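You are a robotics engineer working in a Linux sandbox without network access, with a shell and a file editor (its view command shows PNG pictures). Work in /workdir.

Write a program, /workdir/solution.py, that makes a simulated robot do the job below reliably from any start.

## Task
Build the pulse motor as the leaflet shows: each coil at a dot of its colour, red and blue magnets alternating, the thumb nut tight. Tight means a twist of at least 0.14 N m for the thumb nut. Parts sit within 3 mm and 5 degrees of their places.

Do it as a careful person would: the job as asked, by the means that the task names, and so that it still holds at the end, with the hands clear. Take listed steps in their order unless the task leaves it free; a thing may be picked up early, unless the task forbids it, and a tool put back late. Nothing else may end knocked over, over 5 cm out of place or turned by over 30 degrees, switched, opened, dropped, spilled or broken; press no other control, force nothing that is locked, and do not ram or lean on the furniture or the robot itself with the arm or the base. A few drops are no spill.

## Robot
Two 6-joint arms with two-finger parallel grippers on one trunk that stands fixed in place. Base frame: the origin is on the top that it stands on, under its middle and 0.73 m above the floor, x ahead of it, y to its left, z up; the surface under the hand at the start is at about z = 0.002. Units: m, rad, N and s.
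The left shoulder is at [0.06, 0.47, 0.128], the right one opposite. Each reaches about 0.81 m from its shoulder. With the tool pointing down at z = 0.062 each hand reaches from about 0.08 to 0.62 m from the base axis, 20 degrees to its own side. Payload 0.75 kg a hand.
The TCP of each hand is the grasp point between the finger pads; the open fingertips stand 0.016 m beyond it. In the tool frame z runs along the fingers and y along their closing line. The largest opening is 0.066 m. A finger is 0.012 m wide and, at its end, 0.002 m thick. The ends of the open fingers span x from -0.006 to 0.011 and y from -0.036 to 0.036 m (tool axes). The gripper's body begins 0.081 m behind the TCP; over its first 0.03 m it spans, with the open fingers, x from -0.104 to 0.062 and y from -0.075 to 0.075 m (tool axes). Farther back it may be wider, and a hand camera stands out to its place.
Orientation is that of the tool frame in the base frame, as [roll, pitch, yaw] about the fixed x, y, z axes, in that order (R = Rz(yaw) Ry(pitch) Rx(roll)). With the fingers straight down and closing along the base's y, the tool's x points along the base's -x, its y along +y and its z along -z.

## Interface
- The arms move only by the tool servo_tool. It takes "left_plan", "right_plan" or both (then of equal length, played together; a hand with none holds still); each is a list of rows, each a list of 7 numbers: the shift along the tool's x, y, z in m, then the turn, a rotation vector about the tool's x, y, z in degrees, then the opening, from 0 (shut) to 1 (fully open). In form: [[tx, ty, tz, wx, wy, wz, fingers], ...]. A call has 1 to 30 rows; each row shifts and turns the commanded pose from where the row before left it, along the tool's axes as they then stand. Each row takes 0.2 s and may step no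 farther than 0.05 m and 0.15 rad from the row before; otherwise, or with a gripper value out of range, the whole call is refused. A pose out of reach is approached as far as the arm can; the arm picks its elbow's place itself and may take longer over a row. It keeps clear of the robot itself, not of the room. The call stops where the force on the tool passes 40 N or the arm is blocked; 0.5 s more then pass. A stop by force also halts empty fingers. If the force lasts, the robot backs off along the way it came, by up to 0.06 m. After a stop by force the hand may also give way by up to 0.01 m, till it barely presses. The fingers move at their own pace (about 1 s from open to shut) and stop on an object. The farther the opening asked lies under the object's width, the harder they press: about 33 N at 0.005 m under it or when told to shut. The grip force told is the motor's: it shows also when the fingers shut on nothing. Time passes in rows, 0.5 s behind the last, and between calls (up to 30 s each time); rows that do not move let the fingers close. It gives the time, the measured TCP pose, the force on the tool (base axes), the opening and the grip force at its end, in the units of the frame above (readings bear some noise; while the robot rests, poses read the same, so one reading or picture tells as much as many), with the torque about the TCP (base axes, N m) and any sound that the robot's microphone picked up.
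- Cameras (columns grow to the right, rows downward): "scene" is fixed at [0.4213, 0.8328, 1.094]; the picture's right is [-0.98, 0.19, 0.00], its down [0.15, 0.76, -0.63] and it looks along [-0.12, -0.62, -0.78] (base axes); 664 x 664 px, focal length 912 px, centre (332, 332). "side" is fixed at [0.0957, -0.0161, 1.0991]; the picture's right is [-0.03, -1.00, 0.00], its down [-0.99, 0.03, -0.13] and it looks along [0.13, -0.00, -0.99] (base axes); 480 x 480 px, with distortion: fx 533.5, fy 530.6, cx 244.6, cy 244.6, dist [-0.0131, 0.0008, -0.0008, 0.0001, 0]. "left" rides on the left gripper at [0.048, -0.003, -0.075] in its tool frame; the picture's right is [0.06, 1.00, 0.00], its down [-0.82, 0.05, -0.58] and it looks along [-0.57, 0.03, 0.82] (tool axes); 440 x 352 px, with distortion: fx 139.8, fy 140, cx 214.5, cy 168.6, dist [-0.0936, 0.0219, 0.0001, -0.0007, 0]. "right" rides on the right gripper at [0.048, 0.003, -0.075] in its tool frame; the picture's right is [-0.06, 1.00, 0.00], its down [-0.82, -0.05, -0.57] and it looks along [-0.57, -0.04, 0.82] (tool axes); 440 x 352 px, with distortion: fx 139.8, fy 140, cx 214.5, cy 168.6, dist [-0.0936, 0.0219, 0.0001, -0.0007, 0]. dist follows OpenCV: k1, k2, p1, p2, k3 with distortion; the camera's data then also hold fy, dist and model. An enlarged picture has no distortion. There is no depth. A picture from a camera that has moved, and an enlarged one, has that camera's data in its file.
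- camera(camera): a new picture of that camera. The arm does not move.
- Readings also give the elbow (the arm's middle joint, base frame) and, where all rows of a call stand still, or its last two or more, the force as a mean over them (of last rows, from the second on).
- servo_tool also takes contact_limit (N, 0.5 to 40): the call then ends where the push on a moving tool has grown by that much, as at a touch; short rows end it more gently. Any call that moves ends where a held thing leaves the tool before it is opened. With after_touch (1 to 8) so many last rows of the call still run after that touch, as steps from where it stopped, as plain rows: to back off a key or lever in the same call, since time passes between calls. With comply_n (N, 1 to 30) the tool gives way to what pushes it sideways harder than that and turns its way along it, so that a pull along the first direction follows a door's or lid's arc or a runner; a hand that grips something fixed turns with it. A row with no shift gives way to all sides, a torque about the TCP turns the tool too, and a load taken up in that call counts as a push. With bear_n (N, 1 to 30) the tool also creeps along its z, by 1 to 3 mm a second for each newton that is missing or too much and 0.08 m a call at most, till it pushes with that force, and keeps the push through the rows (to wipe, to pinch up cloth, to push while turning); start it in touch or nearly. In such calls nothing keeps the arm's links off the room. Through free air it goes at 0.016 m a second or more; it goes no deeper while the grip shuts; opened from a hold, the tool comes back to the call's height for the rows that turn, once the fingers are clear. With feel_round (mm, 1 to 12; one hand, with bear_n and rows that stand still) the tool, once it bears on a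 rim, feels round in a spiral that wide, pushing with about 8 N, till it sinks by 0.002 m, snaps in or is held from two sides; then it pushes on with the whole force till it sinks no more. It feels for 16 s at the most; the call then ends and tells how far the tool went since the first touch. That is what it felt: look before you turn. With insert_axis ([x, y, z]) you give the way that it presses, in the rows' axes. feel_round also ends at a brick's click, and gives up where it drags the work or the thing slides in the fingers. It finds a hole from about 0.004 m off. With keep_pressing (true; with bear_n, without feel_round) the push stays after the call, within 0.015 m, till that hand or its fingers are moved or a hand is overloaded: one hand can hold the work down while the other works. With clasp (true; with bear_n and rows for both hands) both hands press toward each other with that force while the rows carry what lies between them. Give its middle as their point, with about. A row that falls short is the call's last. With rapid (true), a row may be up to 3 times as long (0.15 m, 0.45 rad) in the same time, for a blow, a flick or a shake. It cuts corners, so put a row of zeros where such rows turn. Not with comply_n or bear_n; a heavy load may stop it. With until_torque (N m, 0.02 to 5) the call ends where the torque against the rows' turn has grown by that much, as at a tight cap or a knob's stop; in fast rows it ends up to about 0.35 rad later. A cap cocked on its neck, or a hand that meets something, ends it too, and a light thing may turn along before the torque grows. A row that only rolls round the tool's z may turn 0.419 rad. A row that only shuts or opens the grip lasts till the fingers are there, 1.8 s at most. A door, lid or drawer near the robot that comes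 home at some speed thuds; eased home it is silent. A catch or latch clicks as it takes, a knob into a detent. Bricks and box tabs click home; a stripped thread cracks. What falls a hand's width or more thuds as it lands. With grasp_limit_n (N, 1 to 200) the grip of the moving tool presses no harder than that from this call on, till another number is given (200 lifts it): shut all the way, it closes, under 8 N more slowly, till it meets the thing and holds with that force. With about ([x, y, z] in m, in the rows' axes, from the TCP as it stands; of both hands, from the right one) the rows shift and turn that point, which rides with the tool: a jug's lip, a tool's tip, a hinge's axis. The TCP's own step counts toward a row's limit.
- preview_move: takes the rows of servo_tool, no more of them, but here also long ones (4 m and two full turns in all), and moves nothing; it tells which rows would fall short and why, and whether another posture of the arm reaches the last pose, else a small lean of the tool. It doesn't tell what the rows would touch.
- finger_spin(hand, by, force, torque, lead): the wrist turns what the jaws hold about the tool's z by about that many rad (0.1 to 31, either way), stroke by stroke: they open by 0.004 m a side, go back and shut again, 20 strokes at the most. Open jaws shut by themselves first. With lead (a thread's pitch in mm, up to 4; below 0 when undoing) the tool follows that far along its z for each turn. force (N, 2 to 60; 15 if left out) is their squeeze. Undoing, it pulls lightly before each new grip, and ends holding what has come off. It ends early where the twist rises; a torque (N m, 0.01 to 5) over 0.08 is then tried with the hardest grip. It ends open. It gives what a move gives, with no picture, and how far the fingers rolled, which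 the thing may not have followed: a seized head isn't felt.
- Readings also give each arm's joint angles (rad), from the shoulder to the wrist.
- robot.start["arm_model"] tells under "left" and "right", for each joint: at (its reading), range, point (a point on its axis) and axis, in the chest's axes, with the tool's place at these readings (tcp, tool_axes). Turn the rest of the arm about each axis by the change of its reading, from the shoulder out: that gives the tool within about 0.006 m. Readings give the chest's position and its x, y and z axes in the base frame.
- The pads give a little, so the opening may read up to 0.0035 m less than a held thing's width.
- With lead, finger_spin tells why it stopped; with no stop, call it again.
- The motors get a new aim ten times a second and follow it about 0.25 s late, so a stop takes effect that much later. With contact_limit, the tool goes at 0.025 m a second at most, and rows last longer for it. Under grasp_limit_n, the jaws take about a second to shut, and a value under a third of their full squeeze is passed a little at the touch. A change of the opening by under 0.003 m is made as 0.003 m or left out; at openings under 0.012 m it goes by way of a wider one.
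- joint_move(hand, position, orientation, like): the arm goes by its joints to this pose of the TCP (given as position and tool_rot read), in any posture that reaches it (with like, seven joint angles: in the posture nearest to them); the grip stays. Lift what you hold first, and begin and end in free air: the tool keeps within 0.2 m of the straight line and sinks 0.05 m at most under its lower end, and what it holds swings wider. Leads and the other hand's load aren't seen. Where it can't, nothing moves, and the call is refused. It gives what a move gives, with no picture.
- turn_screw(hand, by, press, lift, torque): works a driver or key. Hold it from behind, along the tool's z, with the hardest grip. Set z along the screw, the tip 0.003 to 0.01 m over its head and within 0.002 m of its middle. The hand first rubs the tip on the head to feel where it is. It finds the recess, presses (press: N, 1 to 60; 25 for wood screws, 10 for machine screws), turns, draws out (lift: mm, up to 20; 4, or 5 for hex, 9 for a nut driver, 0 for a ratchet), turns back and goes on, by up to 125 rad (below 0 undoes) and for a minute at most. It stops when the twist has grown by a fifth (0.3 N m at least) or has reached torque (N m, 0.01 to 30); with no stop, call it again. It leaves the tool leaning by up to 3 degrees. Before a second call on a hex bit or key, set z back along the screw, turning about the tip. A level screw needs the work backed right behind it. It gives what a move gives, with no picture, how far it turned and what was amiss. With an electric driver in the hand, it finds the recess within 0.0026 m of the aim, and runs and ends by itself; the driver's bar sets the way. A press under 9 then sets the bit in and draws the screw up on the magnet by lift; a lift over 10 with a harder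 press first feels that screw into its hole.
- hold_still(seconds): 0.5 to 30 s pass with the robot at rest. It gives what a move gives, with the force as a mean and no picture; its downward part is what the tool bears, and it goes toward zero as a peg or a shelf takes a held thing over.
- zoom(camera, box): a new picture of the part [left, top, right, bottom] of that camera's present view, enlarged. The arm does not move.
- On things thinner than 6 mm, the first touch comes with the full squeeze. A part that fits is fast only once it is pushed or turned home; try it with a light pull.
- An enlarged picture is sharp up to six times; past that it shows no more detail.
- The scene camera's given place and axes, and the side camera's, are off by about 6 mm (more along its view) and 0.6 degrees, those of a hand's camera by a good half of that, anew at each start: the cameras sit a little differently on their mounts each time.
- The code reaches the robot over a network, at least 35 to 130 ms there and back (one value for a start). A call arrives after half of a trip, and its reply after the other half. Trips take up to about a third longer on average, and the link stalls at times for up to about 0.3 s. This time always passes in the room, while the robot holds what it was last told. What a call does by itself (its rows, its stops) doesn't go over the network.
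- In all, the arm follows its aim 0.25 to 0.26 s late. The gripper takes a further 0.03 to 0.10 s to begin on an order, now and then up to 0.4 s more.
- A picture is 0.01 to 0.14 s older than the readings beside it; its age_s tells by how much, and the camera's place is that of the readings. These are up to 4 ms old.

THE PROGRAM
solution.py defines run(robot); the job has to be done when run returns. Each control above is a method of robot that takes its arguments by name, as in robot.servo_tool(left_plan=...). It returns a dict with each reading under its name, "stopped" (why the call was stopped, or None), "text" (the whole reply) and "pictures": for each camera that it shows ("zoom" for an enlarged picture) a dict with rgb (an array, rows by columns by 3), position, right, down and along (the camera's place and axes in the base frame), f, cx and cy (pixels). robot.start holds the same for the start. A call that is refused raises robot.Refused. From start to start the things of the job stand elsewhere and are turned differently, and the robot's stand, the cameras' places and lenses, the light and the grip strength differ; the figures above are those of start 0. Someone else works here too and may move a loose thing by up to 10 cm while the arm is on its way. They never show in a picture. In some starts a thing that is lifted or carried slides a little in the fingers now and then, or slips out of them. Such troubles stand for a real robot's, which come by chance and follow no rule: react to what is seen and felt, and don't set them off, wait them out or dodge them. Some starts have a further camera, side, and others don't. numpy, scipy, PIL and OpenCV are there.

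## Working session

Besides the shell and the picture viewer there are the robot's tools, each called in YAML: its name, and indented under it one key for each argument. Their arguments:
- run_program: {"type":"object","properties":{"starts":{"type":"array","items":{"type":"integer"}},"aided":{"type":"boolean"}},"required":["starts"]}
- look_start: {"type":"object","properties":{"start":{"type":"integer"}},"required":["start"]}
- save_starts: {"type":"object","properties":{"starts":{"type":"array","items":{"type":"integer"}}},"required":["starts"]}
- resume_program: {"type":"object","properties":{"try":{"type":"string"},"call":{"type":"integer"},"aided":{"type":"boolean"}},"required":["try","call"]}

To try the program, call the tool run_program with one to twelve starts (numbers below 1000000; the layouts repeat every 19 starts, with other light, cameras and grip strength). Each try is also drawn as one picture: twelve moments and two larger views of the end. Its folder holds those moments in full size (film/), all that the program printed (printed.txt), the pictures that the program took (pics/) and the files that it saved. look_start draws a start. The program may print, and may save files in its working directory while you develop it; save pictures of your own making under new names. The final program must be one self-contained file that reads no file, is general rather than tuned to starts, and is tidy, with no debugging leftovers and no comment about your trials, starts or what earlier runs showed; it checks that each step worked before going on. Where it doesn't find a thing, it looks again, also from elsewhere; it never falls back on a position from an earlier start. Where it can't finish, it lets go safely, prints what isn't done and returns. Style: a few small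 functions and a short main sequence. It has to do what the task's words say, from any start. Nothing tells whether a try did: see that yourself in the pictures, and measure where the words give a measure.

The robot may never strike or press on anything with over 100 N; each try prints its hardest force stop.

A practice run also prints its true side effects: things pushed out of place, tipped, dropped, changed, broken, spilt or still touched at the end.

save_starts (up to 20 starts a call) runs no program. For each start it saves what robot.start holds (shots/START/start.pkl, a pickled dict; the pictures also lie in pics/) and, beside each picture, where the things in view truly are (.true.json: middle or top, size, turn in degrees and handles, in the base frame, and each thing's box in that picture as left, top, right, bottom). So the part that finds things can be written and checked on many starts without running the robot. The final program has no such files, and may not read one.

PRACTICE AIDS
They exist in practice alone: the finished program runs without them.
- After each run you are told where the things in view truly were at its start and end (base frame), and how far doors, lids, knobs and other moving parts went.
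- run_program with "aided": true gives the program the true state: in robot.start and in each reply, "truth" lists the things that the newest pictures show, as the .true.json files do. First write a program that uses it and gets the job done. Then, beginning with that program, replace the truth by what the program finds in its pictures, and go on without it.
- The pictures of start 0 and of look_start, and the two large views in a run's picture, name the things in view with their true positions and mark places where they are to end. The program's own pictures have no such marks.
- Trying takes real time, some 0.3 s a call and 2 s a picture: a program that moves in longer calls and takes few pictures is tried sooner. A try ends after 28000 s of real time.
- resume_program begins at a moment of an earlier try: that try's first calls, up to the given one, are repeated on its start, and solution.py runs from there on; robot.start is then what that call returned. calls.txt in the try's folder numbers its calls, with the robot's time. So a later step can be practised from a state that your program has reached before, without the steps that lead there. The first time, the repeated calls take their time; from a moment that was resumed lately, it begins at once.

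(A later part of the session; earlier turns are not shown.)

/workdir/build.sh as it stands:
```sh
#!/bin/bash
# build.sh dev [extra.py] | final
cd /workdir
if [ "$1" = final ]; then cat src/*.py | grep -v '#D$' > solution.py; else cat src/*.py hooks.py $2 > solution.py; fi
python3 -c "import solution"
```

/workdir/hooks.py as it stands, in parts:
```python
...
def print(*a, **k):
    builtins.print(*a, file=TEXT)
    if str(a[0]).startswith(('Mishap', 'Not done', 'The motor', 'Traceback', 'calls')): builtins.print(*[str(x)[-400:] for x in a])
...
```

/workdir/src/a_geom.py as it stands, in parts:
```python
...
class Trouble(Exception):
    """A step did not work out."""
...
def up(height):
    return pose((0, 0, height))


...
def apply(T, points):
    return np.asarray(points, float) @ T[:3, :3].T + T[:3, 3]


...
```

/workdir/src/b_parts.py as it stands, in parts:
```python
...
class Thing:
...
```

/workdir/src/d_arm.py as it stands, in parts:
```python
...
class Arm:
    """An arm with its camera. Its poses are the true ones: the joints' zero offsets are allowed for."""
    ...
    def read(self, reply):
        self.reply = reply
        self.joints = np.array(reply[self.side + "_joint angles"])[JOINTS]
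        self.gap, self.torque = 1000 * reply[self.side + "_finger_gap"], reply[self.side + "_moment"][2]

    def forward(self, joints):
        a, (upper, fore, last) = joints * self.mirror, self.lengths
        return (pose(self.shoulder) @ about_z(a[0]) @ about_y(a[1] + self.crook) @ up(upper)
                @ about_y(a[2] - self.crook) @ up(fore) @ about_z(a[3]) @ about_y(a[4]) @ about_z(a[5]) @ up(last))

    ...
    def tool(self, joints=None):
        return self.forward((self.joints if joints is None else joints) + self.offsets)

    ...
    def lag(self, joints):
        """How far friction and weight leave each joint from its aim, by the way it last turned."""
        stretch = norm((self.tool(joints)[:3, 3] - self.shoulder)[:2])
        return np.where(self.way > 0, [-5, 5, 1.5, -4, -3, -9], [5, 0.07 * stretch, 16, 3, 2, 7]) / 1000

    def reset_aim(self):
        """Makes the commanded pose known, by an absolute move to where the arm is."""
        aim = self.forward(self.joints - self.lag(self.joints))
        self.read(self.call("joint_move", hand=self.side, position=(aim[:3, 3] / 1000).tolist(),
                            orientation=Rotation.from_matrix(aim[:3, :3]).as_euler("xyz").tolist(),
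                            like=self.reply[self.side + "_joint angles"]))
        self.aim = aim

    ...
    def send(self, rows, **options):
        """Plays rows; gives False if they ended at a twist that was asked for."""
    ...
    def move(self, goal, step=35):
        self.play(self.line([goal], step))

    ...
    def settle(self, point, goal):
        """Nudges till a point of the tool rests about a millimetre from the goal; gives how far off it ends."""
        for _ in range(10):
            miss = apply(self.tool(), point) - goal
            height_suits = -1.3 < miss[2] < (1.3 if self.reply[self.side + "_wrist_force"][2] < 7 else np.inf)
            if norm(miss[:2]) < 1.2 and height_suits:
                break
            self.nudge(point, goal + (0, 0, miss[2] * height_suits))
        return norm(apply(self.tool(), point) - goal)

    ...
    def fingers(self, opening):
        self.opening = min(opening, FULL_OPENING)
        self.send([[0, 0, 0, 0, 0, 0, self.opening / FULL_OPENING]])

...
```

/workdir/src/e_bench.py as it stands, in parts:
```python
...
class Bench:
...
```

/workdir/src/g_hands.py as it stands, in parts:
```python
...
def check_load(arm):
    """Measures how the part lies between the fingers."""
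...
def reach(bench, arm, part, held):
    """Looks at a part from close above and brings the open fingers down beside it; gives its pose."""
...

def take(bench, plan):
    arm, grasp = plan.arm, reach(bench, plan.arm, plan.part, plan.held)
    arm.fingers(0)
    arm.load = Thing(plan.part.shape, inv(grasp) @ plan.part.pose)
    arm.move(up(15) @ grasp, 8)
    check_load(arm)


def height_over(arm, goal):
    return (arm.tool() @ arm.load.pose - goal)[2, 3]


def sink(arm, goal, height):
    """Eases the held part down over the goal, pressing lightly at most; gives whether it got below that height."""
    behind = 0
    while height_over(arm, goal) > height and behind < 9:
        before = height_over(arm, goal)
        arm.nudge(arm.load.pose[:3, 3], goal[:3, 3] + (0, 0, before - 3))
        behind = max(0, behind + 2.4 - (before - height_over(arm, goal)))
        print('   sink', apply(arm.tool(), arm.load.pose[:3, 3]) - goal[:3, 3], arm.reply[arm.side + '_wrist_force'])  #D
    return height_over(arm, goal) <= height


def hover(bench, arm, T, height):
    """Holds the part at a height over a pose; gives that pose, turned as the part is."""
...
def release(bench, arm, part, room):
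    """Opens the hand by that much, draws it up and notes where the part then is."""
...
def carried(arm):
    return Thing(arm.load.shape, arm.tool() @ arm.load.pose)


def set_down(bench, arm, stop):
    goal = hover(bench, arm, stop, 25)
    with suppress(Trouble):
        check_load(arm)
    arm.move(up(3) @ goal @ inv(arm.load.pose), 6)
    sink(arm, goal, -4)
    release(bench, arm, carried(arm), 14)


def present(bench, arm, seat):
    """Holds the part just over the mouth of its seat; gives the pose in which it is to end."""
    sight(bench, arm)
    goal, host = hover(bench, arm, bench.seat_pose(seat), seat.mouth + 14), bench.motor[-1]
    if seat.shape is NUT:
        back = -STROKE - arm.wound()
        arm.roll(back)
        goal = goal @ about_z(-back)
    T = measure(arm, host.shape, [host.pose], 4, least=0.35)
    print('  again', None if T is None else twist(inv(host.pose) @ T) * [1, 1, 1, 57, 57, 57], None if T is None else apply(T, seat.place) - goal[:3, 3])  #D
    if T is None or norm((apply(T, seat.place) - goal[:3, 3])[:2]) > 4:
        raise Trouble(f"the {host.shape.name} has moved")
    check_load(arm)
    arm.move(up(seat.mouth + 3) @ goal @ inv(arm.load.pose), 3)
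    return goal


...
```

run_program:
  starts: [9,10,12,13,16,17,18,19]

```text
start 9: the program ran to its end; ended at 818 s after 522 calls; force stops 0; side effects: none; picture: runs/014_start9/film.png
truly, at the start (base frame, m): stator base middle [0.345, 0.022, 0.047], turned -86.0 degrees; yellow stator coil middle [0.151, 0.087, 0.013], turned 78.0 degrees; green stator coil middle [0.16, 0.291, 0.013], turned -27.0 degrees; white stator coil middle [0.351, 0.214, 0.013], turned 96.0 degrees; yellow stator coil middle [0.388, 0.277, 0.013], turned -91.0 degrees; green stator coil middle [0.151, 0.158, 0.013], turned 44.0 degrees; white stator coil middle [0.263, 0.204, 0.013], turned -6.0 degrees; brass spacer middle [0.212, 0.366, 0.015], turned -10.0 degrees; magnet rotor middle [0.409, -0.318, 0.016], turned 160.0 degrees; red magnet plug middle [0.178, -0.078, 0.014], turned -103.0 degrees; blue magnet plug middle [0.243, -0.132, 0.014], turned 60.0 degrees; red magnet plug middle [0.2, -0.206, 0.014], turned -36.0 degrees; blue magnet plug middle [0.352, -0.126, 0.014], turned -55.0 degrees; thrust collar middle [0.332, 0.138, 0.007], turned -84.0 degrees; thumb nut middle [0.221, 0.272, 0.011], turned 12.0 degrees; leaflet middle [0.581, 0.013, 0.133], turned -90.0 degrees
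truly, at the end (base frame, m): stator base middle [0.338, 0.021, 0.047], turned -96.0 degrees; yellow stator coil middle [0.351, 0.067, 0.029], turned 33.0 degrees; green stator coil middle [0.307, 0.048, 0.029], turned -132.0 degrees; white stator coil middle [0.39, 0.039, 0.029], turned 121.0 degrees; yellow stator coil middle [0.341, -0.028, 0.029], turned -57.0 degrees; green stator coil middle [0.385, -0.009, 0.029], turned -42.0 degrees; white stator coil middle [0.302, 0.0, 0.029], turned -1.0 degrees; brass spacer middle [0.346, 0.02, 0.031], turned 46.0 degrees; magnet rotor middle [0.346, 0.02, 0.058], turned -174.0 degrees; red magnet plug middle [0.341, 0.067, 0.059], turned -47.0 degrees; blue magnet plug middle [0.298, 0.015, 0.059], turned 144.0 degrees; red magnet plug middle [0.351, -0.027, 0.059], turned 12.0 degrees; blue magnet plug middle [0.394, 0.025, 0.059], turned -57.0 degrees; thrust collar middle [0.345, 0.02, 0.077], turned -49.0 degrees; thumb nut middle [0.346, 0.02, 0.091], turned 108.0 degrees; fuse cartridge middle [0.37, 0.448, 0.018], turned -90.0 degrees
Mishap: the spacer does not slide on.
Mishap: the collar does not slide on.
The motor is built.
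calls 522 pics 161 sim t 818.1 real 1269 in calls 1047

start 10: the program ran to its end; ended at 809 s after 486 calls; force stops 0; side effects: none; picture: runs/014_start10/film.png
truly, at the start (base frame, m): stator base middle [0.354, 0.008, 0.047], turned -91.0 degrees; yellow stator coil middle [0.21, 0.138, 0.013], turned -25.0 degrees; green stator coil middle [0.335, 0.215, 0.013], turned -40.0 degrees; white stator coil middle [0.392, 0.134, 0.013], turned -61.0 degrees; yellow stator coil middle [0.397, 0.215, 0.013], turned 3.0 degrees; green stator coil middle [0.252, 0.212, 0.013], turned 124.0 degrees; white stator coil middle [0.205, 0.027, 0.013], turned -101.0 degrees; brass spacer middle [0.468, 0.021, 0.015], turned 165.0 degrees; magnet rotor middle [0.372, -0.195, 0.016], turned 169.0 degrees; red magnet plug middle [0.229, -0.258, 0.014], turned 159.0 degrees; blue magnet plug middle [0.105, -0.278, 0.012], turned -53.0 degrees; red magnet plug middle [0.3, -0.305, 0.014], turned 0.0 degrees; blue magnet plug middle [0.238, -0.149, 0.014], turned -166.0 degrees; thrust collar middle [0.412, 0.263, 0.007], turned -102.0 degrees; thumb nut middle [0.489, 0.223, 0.011], turned -104.0 degrees; leaflet middle [0.619, 0.01, 0.133], turned -90.0 degrees
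truly, at the end (base frame, m): stator base middle [0.346, 0.016, 0.047], turned -100.0 degrees; yellow stator coil middle [0.345, -0.033, 0.029], turned -24.0 degrees; green stator coil middle [0.39, -0.016, 0.029], turned 0.0 degrees; white stator coil middle [0.398, 0.031, 0.029], turned -26.0 degrees; yellow stator coil middle [0.362, 0.062, 0.029], turned 42.0 degrees; green stator coil middle [0.317, 0.045, 0.029], turned 1.0 degrees; white stator coil middle [0.308, -0.002, 0.029], turned -53.0 degrees; brass spacer middle [0.354, 0.015, 0.031], turned 145.0 degrees; magnet rotor middle [0.353, 0.015, 0.058], turned -118.0 degrees; red magnet plug middle [0.395, -0.008, 0.059], turned -159.0 degrees; blue magnet plug middle [0.375, 0.057, 0.059], turned 10.0 degrees; red magnet plug middle [0.31, 0.037, 0.059], turned 82.0 degrees; blue magnet plug middle [0.331, -0.028, 0.059], turned 174.0 degrees; thrust collar middle [0.353, 0.015, 0.077], turned 11.0 degrees; thumb nut middle [0.354, 0.015, 0.091], turned -42.0 degrees; voltmeter middle [0.303, 0.448, 0.014], turned -86.0 degrees
The motor is built.
calls 486 pics 154 sim t 808.7 real 1294 in calls 1076

start 12: the program ran to its end; ended at 808 s after 515 calls; force stops 0; side effects: none; picture: runs/014_start12/film.png
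truly, at the start (base frame, m): stator base middle [0.333, 0.003, 0.047], turned -89.0 degrees; yellow stator coil middle [0.154, 0.133, 0.011], turned 10.0 degrees; green stator coil middle [0.242, 0.185, 0.013], turned -13.0 degrees; white stator coil middle [0.449, 0.136, 0.013], turned 6.0 degrees; yellow stator coil middle [0.308, 0.237, 0.013], turned 46.0 degrees; green stator coil middle [0.174, 0.221, 0.011], turned -35.0 degrees; white stator coil middle [0.365, 0.167, 0.013], turned 108.0 degrees; brass spacer middle [0.183, 0.291, 0.013], turned 135.0 degrees; magnet rotor middle [0.402, -0.203, 0.016], turned -64.0 degrees; red magnet plug middle [0.468, 0.034, 0.014], turned 31.0 degrees; blue magnet plug middle [0.248, -0.311, 0.014], turned 1.0 degrees; red magnet plug middle [0.201, -0.332, 0.013], turned -17.0 degrees; blue magnet plug middle [0.228, -0.257, 0.014], turned 167.0 degrees; thrust collar middle [0.238, 0.284, 0.007], turned -180.0 degrees; thumb nut middle [0.452, 0.345, 0.011], turned -70.0 degrees; leaflet middle [0.622, 0.004, 0.133], turned -88.0 degrees
truly, at the end (base frame, m): stator base middle [0.332, 0.008, 0.047], turned -89.0 degrees; yellow stator coil middle [0.339, -0.04, 0.029], turned 51.0 degrees; green stator coil middle [0.297, 0.031, 0.029], turned 38.0 degrees; white stator coil middle [0.298, -0.017, 0.029], turned 26.0 degrees; yellow stator coil middle [0.338, 0.056, 0.029], turned -63.0 degrees; green stator coil middle [0.381, -0.015, 0.029], turned -105.0 degrees; white stator coil middle [0.38, 0.032, 0.029], turned 148.0 degrees; brass spacer middle [0.339, 0.008, 0.031], turned -144.0 degrees; magnet rotor middle [0.339, 0.008, 0.058], turned -149.0 degrees; red magnet plug middle [0.363, -0.033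, 0.059], turned 33.0 degrees; blue magnet plug middle [0.297, -0.017, 0.059], turned 32.0 degrees; red magnet plug middle [0.313, 0.049, 0.059], turned -108.0 degrees; blue magnet plug middle [0.379, 0.032, 0.059], turned 117.0 degrees; thrust collar middle [0.339, 0.008, 0.077], turned -100.0 degrees; thumb nut middle [0.339, 0.008, 0.091], turned -41.0 degrees; voltmeter middle [0.303, 0.448, 0.014], turned -86.0 degrees
Mishap: the red magnet does not slide on.
The motor is built.
calls 515 pics 164 sim t 808.1 real 1276 in calls 1057

start 13: the program ran to its end; ended at 808 s after 536 calls; force stops 0; side effects: none; picture: runs/014_start13/film.png
truly, at the start (base frame, m): stator base middle [0.316, -0.034, 0.047], turned -86.0 degrees; yellow stator coil middle [0.215, 0.109, 0.013], turned -103.0 degrees; green stator coil middle [0.335, 0.212, 0.013], turned -48.0 degrees; white stator coil middle [0.481, -0.001, 0.013], turned -95.0 degrees; yellow stator coil middle [0.464, 0.109, 0.013], turned 69.0 degrees; green stator coil middle [0.243, 0.257, 0.013], turned 72.0 degrees; white stator coil middle [0.293, 0.146, 0.013], turned 121.0 degrees; brass spacer middle [0.229, 0.164, 0.015], turned -106.0 degrees; magnet rotor middle [0.406, -0.237, 0.016], turned 47.0 degrees; red magnet plug middle [0.199, -0.161, 0.013], turned -67.0 degrees; blue magnet plug middle [0.157, 0.092, 0.012], turned -25.0 degrees; red magnet plug middle [0.448, -0.055, 0.014], turned -124.0 degrees; blue magnet plug middle [0.153, -0.012, 0.012], turned 39.0 degrees; thrust collar middle [0.059, 0.1, 0.005], turned 44.0 degrees; thumb nut middle [0.483, 0.31, 0.011], turned 164.0 degrees; leaflet middle [0.619, 0.01, 0.133], turned -90.0 degrees
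truly, at the end (base frame, m): stator base middle [0.312, -0.035, 0.047], turned -89.0 degrees; yellow stator coil middle [0.321, -0.083, 0.029], turned -123.0 degrees; green stator coil middle [0.362, -0.059, 0.029], turned -37.0 degrees; white stator coil middle [0.279, -0.059, 0.029], turned -95.0 degrees; yellow stator coil middle [0.319, 0.012, 0.029], turned 118.0 degrees; green stator coil middle [0.278, -0.011, 0.029], turned 102.0 degrees; white stator coil middle [0.361, -0.011, 0.029], turned -126.0 degrees; brass spacer middle [0.32, -0.035, 0.031], turned -95.0 degrees; magnet rotor middle [0.319, -0.035, 0.058], turned 59.0 degrees; red magnet plug middle [0.343, 0.006, 0.059], turned -136.0 degrees; blue magnet plug middle [0.36, -0.06, 0.059], turned -57.0 degrees; red magnet plug middle [0.295, -0.076, 0.059], turned -116.0 degrees; blue magnet plug middle [0.278, -0.011, 0.059], turned 20.0 degrees; thrust collar middle [0.319, -0.035, 0.077], turned 94.0 degrees; thumb nut middle [0.319, -0.035, 0.091], turned -93.0 degrees; voltmeter middle [0.303, 0.448, 0.014], turned -86.0 degrees
Mishap: the white coil is not where it was.
Mishap: the yellow coil does not slide on.
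The motor is built.
calls 536 pics 160 sim t 808.4 real 1298 in calls 1094

start 16: the program ran to its end; ended at 870 s after 540 calls; force stops 0; side effects: none; picture: runs/014_start16/film.png
truly, at the start (base frame, m): stator base middle [0.369, -0.024, 0.047], turned -93.0 degrees; yellow stator coil middle [0.233, 0.134, 0.013], turned -4.0 degrees; green stator coil middle [0.271, 0.229, 0.013], turned 156.0 degrees; white stator coil middle [0.465, 0.138, 0.013], turned -76.0 degrees; yellow stator coil middle [0.364, 0.281, 0.013], turned -141.0 degrees; green stator coil middle [0.156, 0.163, 0.011], turned 158.0 degrees; white stator coil middle [0.334, 0.181, 0.013], turned 154.0 degrees; brass spacer middle [0.141, 0.04, 0.013], turned -169.0 degrees; magnet rotor middle [0.406, -0.242, 0.016], turned -2.0 degrees; red magnet plug middle [0.246, -0.074, 0.014], turned 66.0 degrees; blue magnet plug middle [0.177, -0.037, 0.012], turned 133.0 degrees; red magnet plug middle [0.303, -0.163, 0.014], turned 179.0 degrees; blue magnet plug middle [0.255, -0.196, 0.014], turned 54.0 degrees; thrust collar middle [0.578, 0.251, 0.005], turned 152.0 degrees; thumb nut middle [0.455, 0.201, 0.011], turned 151.0 degrees; terminal nut middle [0.335, 0.38, 0.011], turned -90.0 degrees
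truly, at the end (base frame, m): stator base middle [0.365, -0.031, 0.047], turned -100.0 degrees; yellow stator coil middle [0.364, -0.079, 0.029], turned -35.0 degrees; green stator coil middle [0.336, -0.001, 0.029], turned -165.0 degrees; white stator coil middle [0.327, -0.048, 0.029], turned -137.0 degrees; yellow stator coil middle [0.381, 0.015, 0.029], turned 127.0 degrees; green stator coil middle [0.409, -0.062, 0.029], turned -171.0 degrees; white stator coil middle [0.417, -0.016, 0.029], turned -97.0 degrees; brass spacer middle [0.372, -0.032, 0.031], turned 81.0 degrees; magnet rotor middle [0.372, -0.031, 0.058], turned -71.0 degrees; red magnet plug middle [0.418, -0.016, 0.059], turned 83.0 degrees; blue magnet plug middle [0.357, 0.014, 0.059], turned 132.0 degrees; red magnet plug middle [0.327, -0.047, 0.059], turned -171.0 degrees; blue magnet plug middle [0.388, -0.076, 0.059], turned -50.0 degrees; thrust collar middle [0.373, -0.032, 0.077], turned -171.0 degrees; thumb nut middle [0.372, -0.032, 0.091], turned -122.0 degrees; bleed resistor middle [0.363, 0.448, 0.013], turned -95.0 degrees
Mishap: the left arm stopped: stopped in row 1 (left hand): the held thing left the tool; the commanded pose is now the measured one.
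The motor is built.
calls 540 pics 159 sim t 870.2 real 1380 in calls 1159

start 17: the program ran to its end; ended at 814 s after 517 calls; force stops 0; side effects: none; picture: runs/014_start17/film.png
truly, at the start (base frame, m): stator base middle [0.34, -0.056, 0.047], turned 0.0 degrees; yellow stator coil middle [0.174, 0.058, 0.011], turned -140.0 degrees; green stator coil middle [0.319, 0.216, 0.013], turned 147.0 degrees; white stator coil middle [0.298, 0.078, 0.013], turned 47.0 degrees; yellow stator coil middle [0.37, 0.124, 0.013], turned 40.0 degrees; green stator coil middle [0.3, 0.149, 0.013], turned 176.0 degrees; white stator coil middle [0.205, 0.174, 0.013], turned 166.0 degrees; brass spacer middle [0.418, 0.067, 0.015], turned -72.0 degrees; magnet rotor middle [0.359, -0.245, 0.016], turned 152.0 degrees; red magnet plug middle [0.123, -0.034, 0.012], turned 146.0 degrees; blue magnet plug middle [0.23, -0.076, 0.014], turned -34.0 degrees; red magnet plug middle [0.174, -0.052, 0.012], turned -87.0 degrees; blue magnet plug middle [0.153, -0.229, 0.012], turned 132.0 degrees; thrust collar middle [0.373, 0.19, 0.007], turned 134.0 degrees; thumb nut middle [0.346, 0.329, 0.01], turned 80.0 degrees; leaflet middle [0.625, -0.031, 0.133], turned -90.0 degrees
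truly, at the end (base frame, m): stator base middle [0.336, -0.062, 0.047], turned 2.0 degrees; yellow stator coil middle [0.384, -0.054, 0.029], turned -178.0 degrees; green stator coil middle [0.358, -0.013, 0.029], turned -92.0 degrees; white stator coil middle [0.31, -0.014, 0.029], turned -61.0 degrees; yellow stator coil middle [0.287, -0.056, 0.029], turned 92.0 degrees; green stator coil middle [0.313, -0.097, 0.029], turned -101.0 degrees; white stator coil middle [0.361, -0.095, 0.029], turned -142.0 degrees; brass spacer middle [0.336, -0.055, 0.031], turned -60.0 degrees; magnet rotor middle [0.335, -0.055, 0.058], turned -179.0 degrees; red magnet plug middle [0.336, -0.103, 0.059], turned 26.0 degrees; blue magnet plug middle [0.288, -0.056, 0.059], turned -54.0 degrees; red magnet plug middle [0.335, -0.008, 0.059], turned -108.0 degrees; blue magnet plug middle [0.383, -0.055, 0.059], turned 123.0 degrees; thrust collar middle [0.335, -0.055, 0.077], turned 104.0 degrees; thumb nut middle [0.336, -0.055, 0.091], turned -125.0 degrees; bleed resistor middle [0.363, 0.448, 0.013], turned -95.0 degrees
The motor is built.
calls 517 pics 161 sim t 814.1 real 1266 in calls 1044

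start 18: the program ran to its end; ended at 776 s after 499 calls; force stops 0; side effects: none; picture: runs/014_start18/film.png
truly, at the start (base frame, m): stator base middle [0.344, 0.004, 0.047], turned 178.0 degrees; yellow stator coil middle [0.131, 0.107, 0.011], turned -88.0 degrees; green stator coil middle [0.24, 0.18, 0.013], turned -139.0 degrees; white stator coil middle [0.396, 0.143, 0.013], turned 9.0 degrees; yellow stator coil middle [0.361, 0.224, 0.013], turned -68.0 degrees; green stator coil middle [0.097, 0.19, 0.011], turned -3.0 degrees; white stator coil middle [0.305, 0.157, 0.013], turned -112.0 degrees; brass spacer middle [0.174, 0.053, 0.013], turned -5.0 degrees; magnet rotor middle [0.3, -0.216, 0.016], turned -62.0 degrees; red magnet plug middle [0.218, 0.072, 0.014], turned 30.0 degrees; blue magnet plug middle [0.311, -0.337, 0.014], turned 35.0 degrees; red magnet plug middle [0.185, -0.183, 0.012], turned 15.0 degrees; blue magnet plug middle [0.199, -0.045, 0.013], turned 33.0 degrees; thrust collar middle [0.477, -0.05, 0.007], turned -111.0 degrees; thumb nut middle [0.466, 0.183, 0.011], turned -56.0 degrees; leaflet middle [0.615, 0.004, 0.133], turned -89.0 degrees
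truly, at the end (base frame, m): stator base middle [0.333, 0.002, 0.047], turned 164.0 degrees; yellow stator coil middle [0.377, -0.018, 0.029], turned 156.0 degrees; green stator coil middle [0.365, 0.028, 0.029], turned -86.0 degrees; white stator coil middle [0.342, -0.052, 0.029], turned -148.0 degrees; yellow stator coil middle [0.285, 0.008, 0.029], turned -154.0 degrees; green stator coil middle [0.297, -0.038, 0.029], turned 61.0 degrees; white stator coil middle [0.32, 0.041, 0.029], turned -99.0 degrees; brass spacer middle [0.331, -0.005, 0.031], turned -3.0 degrees; magnet rotor middle [0.331, -0.005, 0.058], turned -158.0 degrees; red magnet plug middle [0.349, -0.049, 0.059], turned 3.0 degrees; blue magnet plug middle [0.286, -0.023, 0.059], turned 18.0 degrees; red magnet plug middle [0.313, 0.04, 0.059], turned -13.0 degrees; blue magnet plug middle [0.376, 0.013, 0.059], turned 133.0 degrees; thrust collar middle [0.331, -0.005, 0.077], turned 161.0 degrees; thumb nut middle [0.331, -0.005, 0.091], turned 131.0 degrees; bleed resistor middle [0.363, 0.448, 0.013], turned -95.0 degrees
Mishap: the green coil does not slide on.
The motor is built.
calls 499 pics 151 sim t 775.6 real 1240 in calls 1066

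start 19: the program ran to its end; ended at 895 s after 531 calls; force stops 0; side effects: none; picture: runs/014_start19/film.png
truly, at the start (base frame, m): stator base middle [0.347, -0.007, 0.047], turned -91.0 degrees; yellow stator coil middle [0.215, 0.14, 0.013], turned -104.0 degrees; green stator coil middle [0.42, 0.232, 0.013], turned -43.0 degrees; white stator coil middle [0.411, 0.169, 0.013], turned 103.0 degrees; yellow stator coil middle [0.482, 0.143, 0.013], turned -179.0 degrees; green stator coil middle [0.149, 0.143, 0.011], turned 130.0 degrees; white stator coil middle [0.299, 0.173, 0.013], turned 121.0 degrees; brass spacer middle [0.19, 0.086, 0.013], turned -140.0 degrees; magnet rotor middle [0.392, -0.324, 0.016], turned -177.0 degrees; red magnet plug middle [0.163, -0.167, 0.012], turned -126.0 degrees; blue magnet plug middle [0.437, -0.118, 0.014], turned -173.0 degrees; red magnet plug middle [0.224, -0.082, 0.014], turned -13.0 degrees; blue magnet plug middle [0.165, -0.306, 0.012], turned -143.0 degrees; thrust collar middle [0.194, 0.322, 0.005], turned 96.0 degrees; thumb nut middle [0.386, 0.296, 0.011], turned -42.0 degrees; leaflet middle [0.62, 0.007, 0.133], turned -90.0 degrees
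truly, at the end (base frame, m): stator base middle [0.346, -0.014, 0.047], turned -100.0 degrees; yellow stator coil middle [0.344, -0.062, 0.029], turned 45.0 degrees; green stator coil middle [0.316, 0.016, 0.029], turned 161.0 degrees; white stator coil middle [0.308, -0.031, 0.029], turned 110.0 degrees; yellow stator coil middle [0.361, 0.032, 0.029], turned -160.0 degrees; green stator coil middle [0.389, -0.046, 0.029], turned 29.0 degrees; white stator coil middle [0.397, 0.001, 0.029], turned 21.0 degrees; brass spacer middle [0.353, -0.015, 0.031], turned 109.0 degrees; magnet rotor middle [0.353, -0.015, 0.058], turned -151.0 degrees; red magnet plug middle [0.311, -0.039, 0.059], turned -167.0 degrees; blue magnet plug middle [0.33, 0.027, 0.059], turned -167.0 degrees; red magnet plug middle [0.395, 0.008, 0.059], turned -56.0 degrees; blue magnet plug middle [0.376, -0.057, 0.059], turned -134.0 degrees; thrust collar middle [0.353, -0.015, 0.077], turned -155.0 degrees; thumb nut middle [0.353, -0.015, 0.091], turned 62.0 degrees; bleed resistor middle [0.363, 0.448, 0.013], turned -95.0 degrees
Mishap: the right arm stopped: stopped in row 1 (right hand): the held thing left the tool; the commanded pose is now the measured one.
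The motor is built.
calls 531 pics 158 sim t 895.2 real 1364 in calls 1104
```

```bash
cd /workdir && mkdir -p keep && cp -r src keep/src014; ls runs/014_start9 | tr '\n' ' '; for d in runs/014_*; do echo; echo $d $(grep -E "^  twist" $d/log.txt | awk '{print $2}' | tr '\n' ' ') '| grip' $(grep "^  nut " $d/log.txt | tail -1 | awk '{print $(NF-2)}') '| h' $(grep "^  nut " $d/log.txt | sed 's/.*\[\(.*\)\].*/\1/' | awk '{print $3}' | tr '\n' ' '); grep -E "FORCE|<[0-9]+ " $d/log.txt | cut -c1-200; done; grep -B6 -A16 "Mishap: the left arm" runs/014_start16/log.txt | cut -c1-150;  grep -B6 -A16 "Mishap: the right arm" runs/014_start19/log.txt | cut -c1-150
```

```text
calls.txt film film.png log.pkl log.txt pics printed.txt s0.pkl s1.pkl s10.pkl s11.pkl s12.pkl s13.pkl s14.pkl s2.pkl s3.pkl s4.pkl s5.pkl s6.pkl s7.pkl s8.pkl s9.pkl solution.py t132.pkl t395.pkl 
runs/014_start10 0.26 | grip 32.7 | h 7.67 6.93 5.77 4.45 3.09 2.47 1.32
   <471 servo_tool stopped in row 10 (left hand): the torque grew by the amount asked; the commanded pose is now the measured one>

runs/014_start12 0.16 0.17 0.26 | grip 22.6 | h 7.93 6.37 5.78 3.72 3.27 1.83 0.88
   <498 servo_tool stopped in row 9 (left hand): the torque grew by the amount asked; the commanded pose is now the measured one>

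runs/014_start13 0.19 0.25 | grip 30.9 | h 7.34 5.99 4.76 3.94 2.8 1.33 0.83
   <518 servo_tool stopped in row 6 (right hand): the torque grew by the amount asked; the commanded pose is now the measured one>

runs/014_start16 0.20 0.22 | grip 28.3 | h 7.53 7.19 5.87 4.39 3.45 2.28 1.62
   <199 servo_tool stopped in row 1 (left hand): the held thing left the tool; the commanded pose is now the measured one>
   <522 servo_tool stopped in row 11 (right hand): the torque grew by the amount asked; the commanded pose is now the measured one>

runs/014_start17 0.16 0.20 0.19 0.29 | grip 27.7 | h 7.76 6.31 5.25 3.77 3.67 1.5 1.24
   <498 servo_tool stopped in row 5 (right hand): the torque grew by the amount asked; the commanded pose is now the measured one>

runs/014_start18 0.18 0.24 | grip 30.2 | h 7.05 6.39 5.27 3.93 2.84 1.53 1.07
   <482 servo_tool stopped in row 8 (right hand): the torque grew by the amount asked; the commanded pose is now the measured one>

runs/014_start19 0.22 0.21 0.28 | grip 24.8 | h 7.24 6.07 4.96 3.74 3.36 1.1 0.32
   <275 servo_tool stopped in row 1 (right hand): the held thing left the tool; the commanded pose is now the measured one>
   <513 servo_tool stopped in row 7 (right hand): the torque grew by the amount asked; the commanded pose is now the measured one>

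runs/014_start9 0.15 0.22 | grip 26.3 | h 7.9 6.5 4.99 4.5 3.48 1.69 0.63
   <502 servo_tool stopped in row 8 (left hand): the torque grew by the amount asked; the commanded pose is now the measured one>
   [pic 81 yellow coil q 0.89 c 0.91]
  seen [-0.69 -0.53  0.59  0.19 -0.06 -0.  ] [364.78 278.81   1.11]
  at [ 0.73 -0.33 -0.22]
   [pic 82 yellow coil q 0.83 c 0.92]
  load [-1.49 -0.28 16.82 -0.1  -0.14  0.09] 34.0
   <199 servo_tool stopped in row 1 (left hand): the held thing left the tool; the commanded pose is now the measured one>
Mishap: the left arm stopped: stopped in row 1 (left hand): the held thing left the tool; the commanded pose is now the measured one.
   at call 199
STATE t200 200 350.9
   [pic 83 base q 0.88 c 1.00]
  host [-0.58  0.78 -0.76 -0.12  0.03  0.04] [377.87 -26.62   1.11]
   [pic 85 yellow coil q 0.98 c 1.00]
  found yellow coil [374.55 281.59  12.91] tilt 0 low 1.9
yellow coil cost 1.0 left lean 0 None call 209
   [pic 86 yellow coil q 0.90 c 0.98]
  seen [-2.35 -1.15 -1.16  0.16 -0.    0.  ] [372.21 280.44   0.75]
  at [ 0.31 -0.67 -0.03]
   [pic 87 yellow coil q 0.96 c 0.95]
  load [ 0.38 -0.29 -0.36  0.34  0.02  0.01] 32.9
   [pic 88 base q 0.88 c 1.00]
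  host [ 0.97 -1.49  0.61 -0.05 -0.09 -0.19] [376.33 -27.52   1.73]
   [pic 89 base q 0.89 c 1.00]
  again [-0.26  0.08  0.2   0.31  0.21  0.19] [-0.15  0.21  0.38]
   [pic 98 rotor q 0.99 c 1.00]
  seen [ 1.66  0.81  0.49  0.12 -0.17 -0.2 ] [ 384.54 -328.7     3.89]
  at [-0.45  0.28 -0.28]
   [pic 99 rotor q 0.89 c 1.00]
  load [ 0.9   0.25 15.04 -0.11 -0.22 -2.93] 30.2
   <275 servo_tool stopped in row 1 (right hand): the held thing left the tool; the commanded pose is now the measured one>
Mishap: the right arm stopped: stopped in row 1 (right hand): the held thing left the tool; the commanded pose is now the measured one.
   at call 275
STATE t276 276 466.8
   [pic 100 base q 0.84 c 1.00]
  host [ 0.28 -0.49 -0.4   0.01 -0.24 -0.26] [351.17 -11.92   3.28]
   [pic 102 rotor q 0.99 c 1.00]
  found rotor [ 383.96 -328.63   17.4 ] tilt 0 low 3.3
rotor cost 0.8 right lean 0 None call 285
   [pic 103 rotor q 0.98 c 1.00]
  seen [-2.13 -1.   -0.11 -0.21  0.12  0.15] [ 381.96 -329.83    3.54]
  at [-0.02 -0.12 -0.4 ]
   [pic 104 rotor q 0.96 c 1.00]
  load [ 0.14  0.19 -0.22 -0.11  0.12  1.05] 28.8
   [pic 105 base q 0.71 c 0.71]
  host [ 0.28  0.83  0.2   0.23  0.01 -0.05] [351.98 -12.23   3.48]
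   [pic 106 base q 0.69 c 0.84]
  again [-1.37  0.03  0.13 -0.21  0.34 -0.05] [0.23 1.12 0.13]
```

View /workdir/runs/014_start18/film.png

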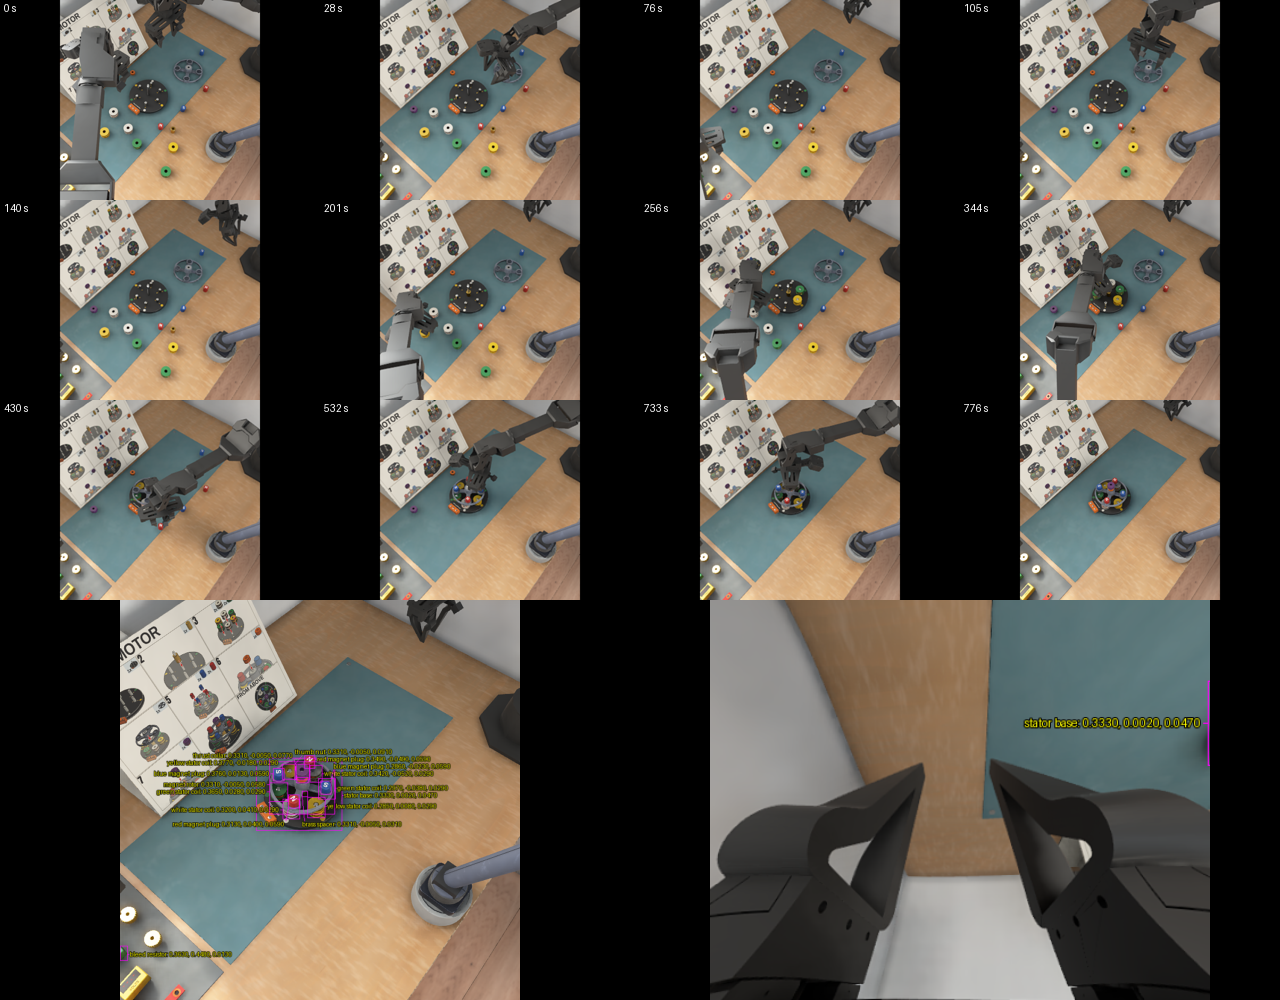

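```bash
cd /workdir && cat > ins.py <<'EOF'
import sys,re,glob,numpy as np
np.set_printoptions(precision=1,suppress=True,linewidth=200)
num=lambda l:np.array(re.findall(r'-?\d+\.\d*(?:e[-+]\d+)?',l),float)
R=[]
for f in sorted(sum([glob.glob(f'runs/{r}*/log.txt') for r in sys.argv[1:]],[])):
    cur=None
    for l in open(f):
        if ' cost ' in l: name=l.strip()
        if l.startswith('   [pic'): q=l.strip()
        if l.startswith('  again'):
            cur=dict(f=f[5:17],name=name,q=q,d=num(l)[-3:],s=[],ok=None);R.append(cur)
        if cur and cur['ok'] is None:
            if l.startswith('   sink'): cur['s'].append(num(l))
            if l.startswith('  placed'): cur['ok']=True;cur['p']=num(l)
            if l.startswith('Mishap'): cur['ok']=False;cur['why']=l.strip()
D=np.array([r['d'] for r in R if len(r['d'])==3]);print(len(R),'again diff rms',np.sqrt((D**2).mean(0)),'max',abs(D).max(0))
print(sorted(r['q'][5:] for r in R if num(r['q'])[0]<0.62))
for r in R:
    if not r['ok']:
        print(r['f'],r['name'][:36],r['q'],r['d'],r.get('why','')[8:50])
        for s in r['s'][-5:]: print('      ',s)
EOF
python3 ins.py 014; cat runs/014*/log.txt | grep -E "^  sits" | tr -d '[]' | awk '{r=sqrt($2*$2+$3*$3); if(r>3||$4>2.5||$4<-2.5) print}'
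```

```text
117 again diff rms [0.7 0.6 0.7] max [2.2 1.5 2.1]
['106 base q 0.60 c 0.75]', '110 base q 0.60 c 0.61]']
014_start12/ red magnet cost 2.6 right lean 11 No [pic 125 rotor q 0.84 c 1.00] [ 0.9 -0.8 -0.4] the red magnet does not slide on.
       [-0.1  0.5  5.  -4.7 -8.7 -0.8]
       [ 0.9  2.2  5.2 -0.5 -1.   1.4]
       [ 0.1  0.5  4.4 -1.  -2.6  5.9]
       [ 0.   0.3  4.4 -0.4 -0.5  7.5]
       [-1.   0.8  4.4 -1.2 -3.8  7.8]
014_start13/ yellow coil cost 1.1 left lean 0 Non [pic 87 base q 0.82 c 1.00] [0.7 0.3 0.9] the yellow coil does not slide on.
       [-0.3  0.3 20.2 -3.7  6.  -1.2]
       [ 0.5 -0.2 20.1 -3.3  5.2  2.7]
       [ 0.   0.  19.6 -5.1  8.4  3.1]
       [ 0.   0.  19.6 -0.2  1.9  8.1]
014_start18/ green coil cost 1.1 left lean 0 None [pic 88 base q 0.84 c 0.94] [ 0.5  0.9 -0.6] the green coil does not slide on.
       [-0.   0.7 18.7 -5.6  6.3 -1.7]
       [ 0.3  0.2 19.3 -5.3  7.1  1.8]
       [ 0.3  0.2 19.3 -5.   6.8  4.2]
       [ 0.4  0.4 18.7 -8.2 11.   5.9]
       [ 0.5  0.3 19.3 -6.1  9.9  8.1]
014_start9/l spacer cost 2.1 left lean 23 None ca [pic 65 base q 0.89 c 1.00] [-2.2 -0.9  0.3] the spacer does not slide on.
       [ 0.5 -0.5 73.1 -6.4  5.4  1.1]
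       [ 0.2 -0.2 73.1 -5.4  4.9  3.4]
       [ 0.7 -0.4 73.5  4.4 -4.4 11.5]
       [ 0.3 -0.2 72.8  0.6 -0.5  5.9]
       [ 0.6 -0.5 73.4  2.9 -3.  11.6]
014_start9/l collar cost 2.0 left lean 0 None cal [pic 140 rotor q 0.83 c 0.97] [-0.6  0.7  0.7] the collar does not slide on.
       [-1.1 -0.6 18.  -1.9  2.1  3.3]
       [-0.8 -0.9 18.  -5.5  8.7  3.8]
       [-0.8 -0.3 17.4 -5.2  8.4  5.5]
       [-0.1 -0.2 18.2 -3.1  4.1  6.5]
  sits  1.26 -0.08  8.35
  sits  0.56 -0.38  7.72
  sits 0.86 1.06 6.99
  sits -2.18  1.77 -2.55
  sits  0.46 -0.05  8.98
  sits -1.92  2.61  0.68
  sits -0.08  0.53 -2.71
  sits -0.84  0.5   8.26
  sits -0.03 -0.93  7.52
  sits 0.11 1.01 7.36
  sits -2.04 -0.1  -3.72
  sits -0.78 -1.53  7.87
```

```bash
cd /workdir && python3 - <<'EOF'
p='src/d_arm.py';s=open(p).read()
s=s.replace('''        self.gap, self.torque = 1000 * reply[self.side + "_finger_gap"], reply[self.side + "_moment"][2]
''','''        self.gap = 1000 * reply[self.side + "_finger_gap"]
        self.push, self.torque = reply[self.side + "_wrist_force"][2], reply[self.side + "_moment"][2]
''')
s=s.replace('''self.reply[self.side + "_wrist_force"][2] < 7''','self.push < 7')
open(p,'w').write(s)
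p='src/g_hands.py';s=open(p).read()
s=s.replace("while height_over(arm, goal) > height and behind < 9:","while height_over(arm, goal) > height and behind < (15 if arm.push < 10 else 6):")
a=s.index("def take(");b=s.index("def height_over")
s=s[:a]+s[b:]
a=s.index("def set_down");b=s.index("def present")
s=s[:a]+'''def lower(bench, arm, goal):
    """Stands the held part down at a pose just below it."""
    arm.move(up(3) @ goal @ inv(arm.load.pose), 6)
    sink(arm, goal, -4)
    release(bench, arm, carried(arm), 14)


def take(bench, plan):
    """Grasps a part and lifts it a little; puts it back if it slides too far in the fingers."""
    arm, part, grasp = plan.arm, plan.part, reach(bench, plan.arm, plan.part, plan.held)
    arm.fingers(0)
    arm.load = Thing(part.shape, inv(grasp) @ part.pose)
    arm.move(up(15) @ grasp, 8)
    check_load(arm)
    if norm(apply(grasp, arm.load.middle) - part.middle) > 6:
        lower(bench, arm, part.pose)
        raise Trouble(f"the {part.shape.name} slid in the fingers")


def set_down(bench, arm, stop):
    goal = hover(bench, arm, stop, 25)
    with suppress(Trouble):
        check_load(arm)
    lower(bench, arm, goal)


'''+s[b:]
s=s.replace('''        raise Trouble(f"the {host.shape.name} has moved")
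''','''        raise Trouble(f"the {host.shape.name} has moved")
    goal[:3, 3] = apply(T, seat.place)
''')
open(p,'w').write(s)
EOF
cat > x_drop.py <<'EOF'

# ---- drop injection (practice only)
_play = Arm.play; DROPPED = set(); RNG = [None]; BENCH = [None]; CHANCE = 0.3
_binit = Bench.__init__
def _b(self, robot):
    _binit(self, robot); BENCH[0] = self
    RNG[0] = np.random.default_rng(int(abs(robot.start['left_position'][0]) * 1e4) + int(time.time()))
Bench.__init__ = _b
def play(self, path):
    n = len(BENCH[0].done)
    if self.load and len(path) > 6 and n not in DROPPED and self.tool(path[len(path) // 2])[2, 3] > 125 and RNG[0].random() < CHANCE:
        DROPPED.add(n); k = RNG[0].integers(1, len(path) - 2)
        if self.aim is None: self.reset_aim()
        rows = []
        for i, (before, joints) in enumerate(zip([self.joints] + path, path[:k + 2])):
            self.way = np.where(abs(joints - before) > 0.001, np.sign(joints - before), self.way)
            self.opening = self.gap + 6 if i >= k else 0
            rows += self.rows(self.forward(joints - self.lag(joints)))
        self.send(rows); self.opening = 0
        self.robot.hold_still(seconds=2); r = self.robot.camera(camera='scene')
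        print('INJECT', self.load.shape.name, 'at', self.tool()[:3, 3], [(t['name'], t['centre'], t['tilt']) for t in r.get('truth', []) if all(w in t['name'] for w in self.load.shape.name.split())])
        raise Trouble('injected drop of the ' + self.load.shape.name)
    _play(self, path)
Arm.play = play
EOF
./build.sh dev x_drop.py
```

```text
(no output)
```

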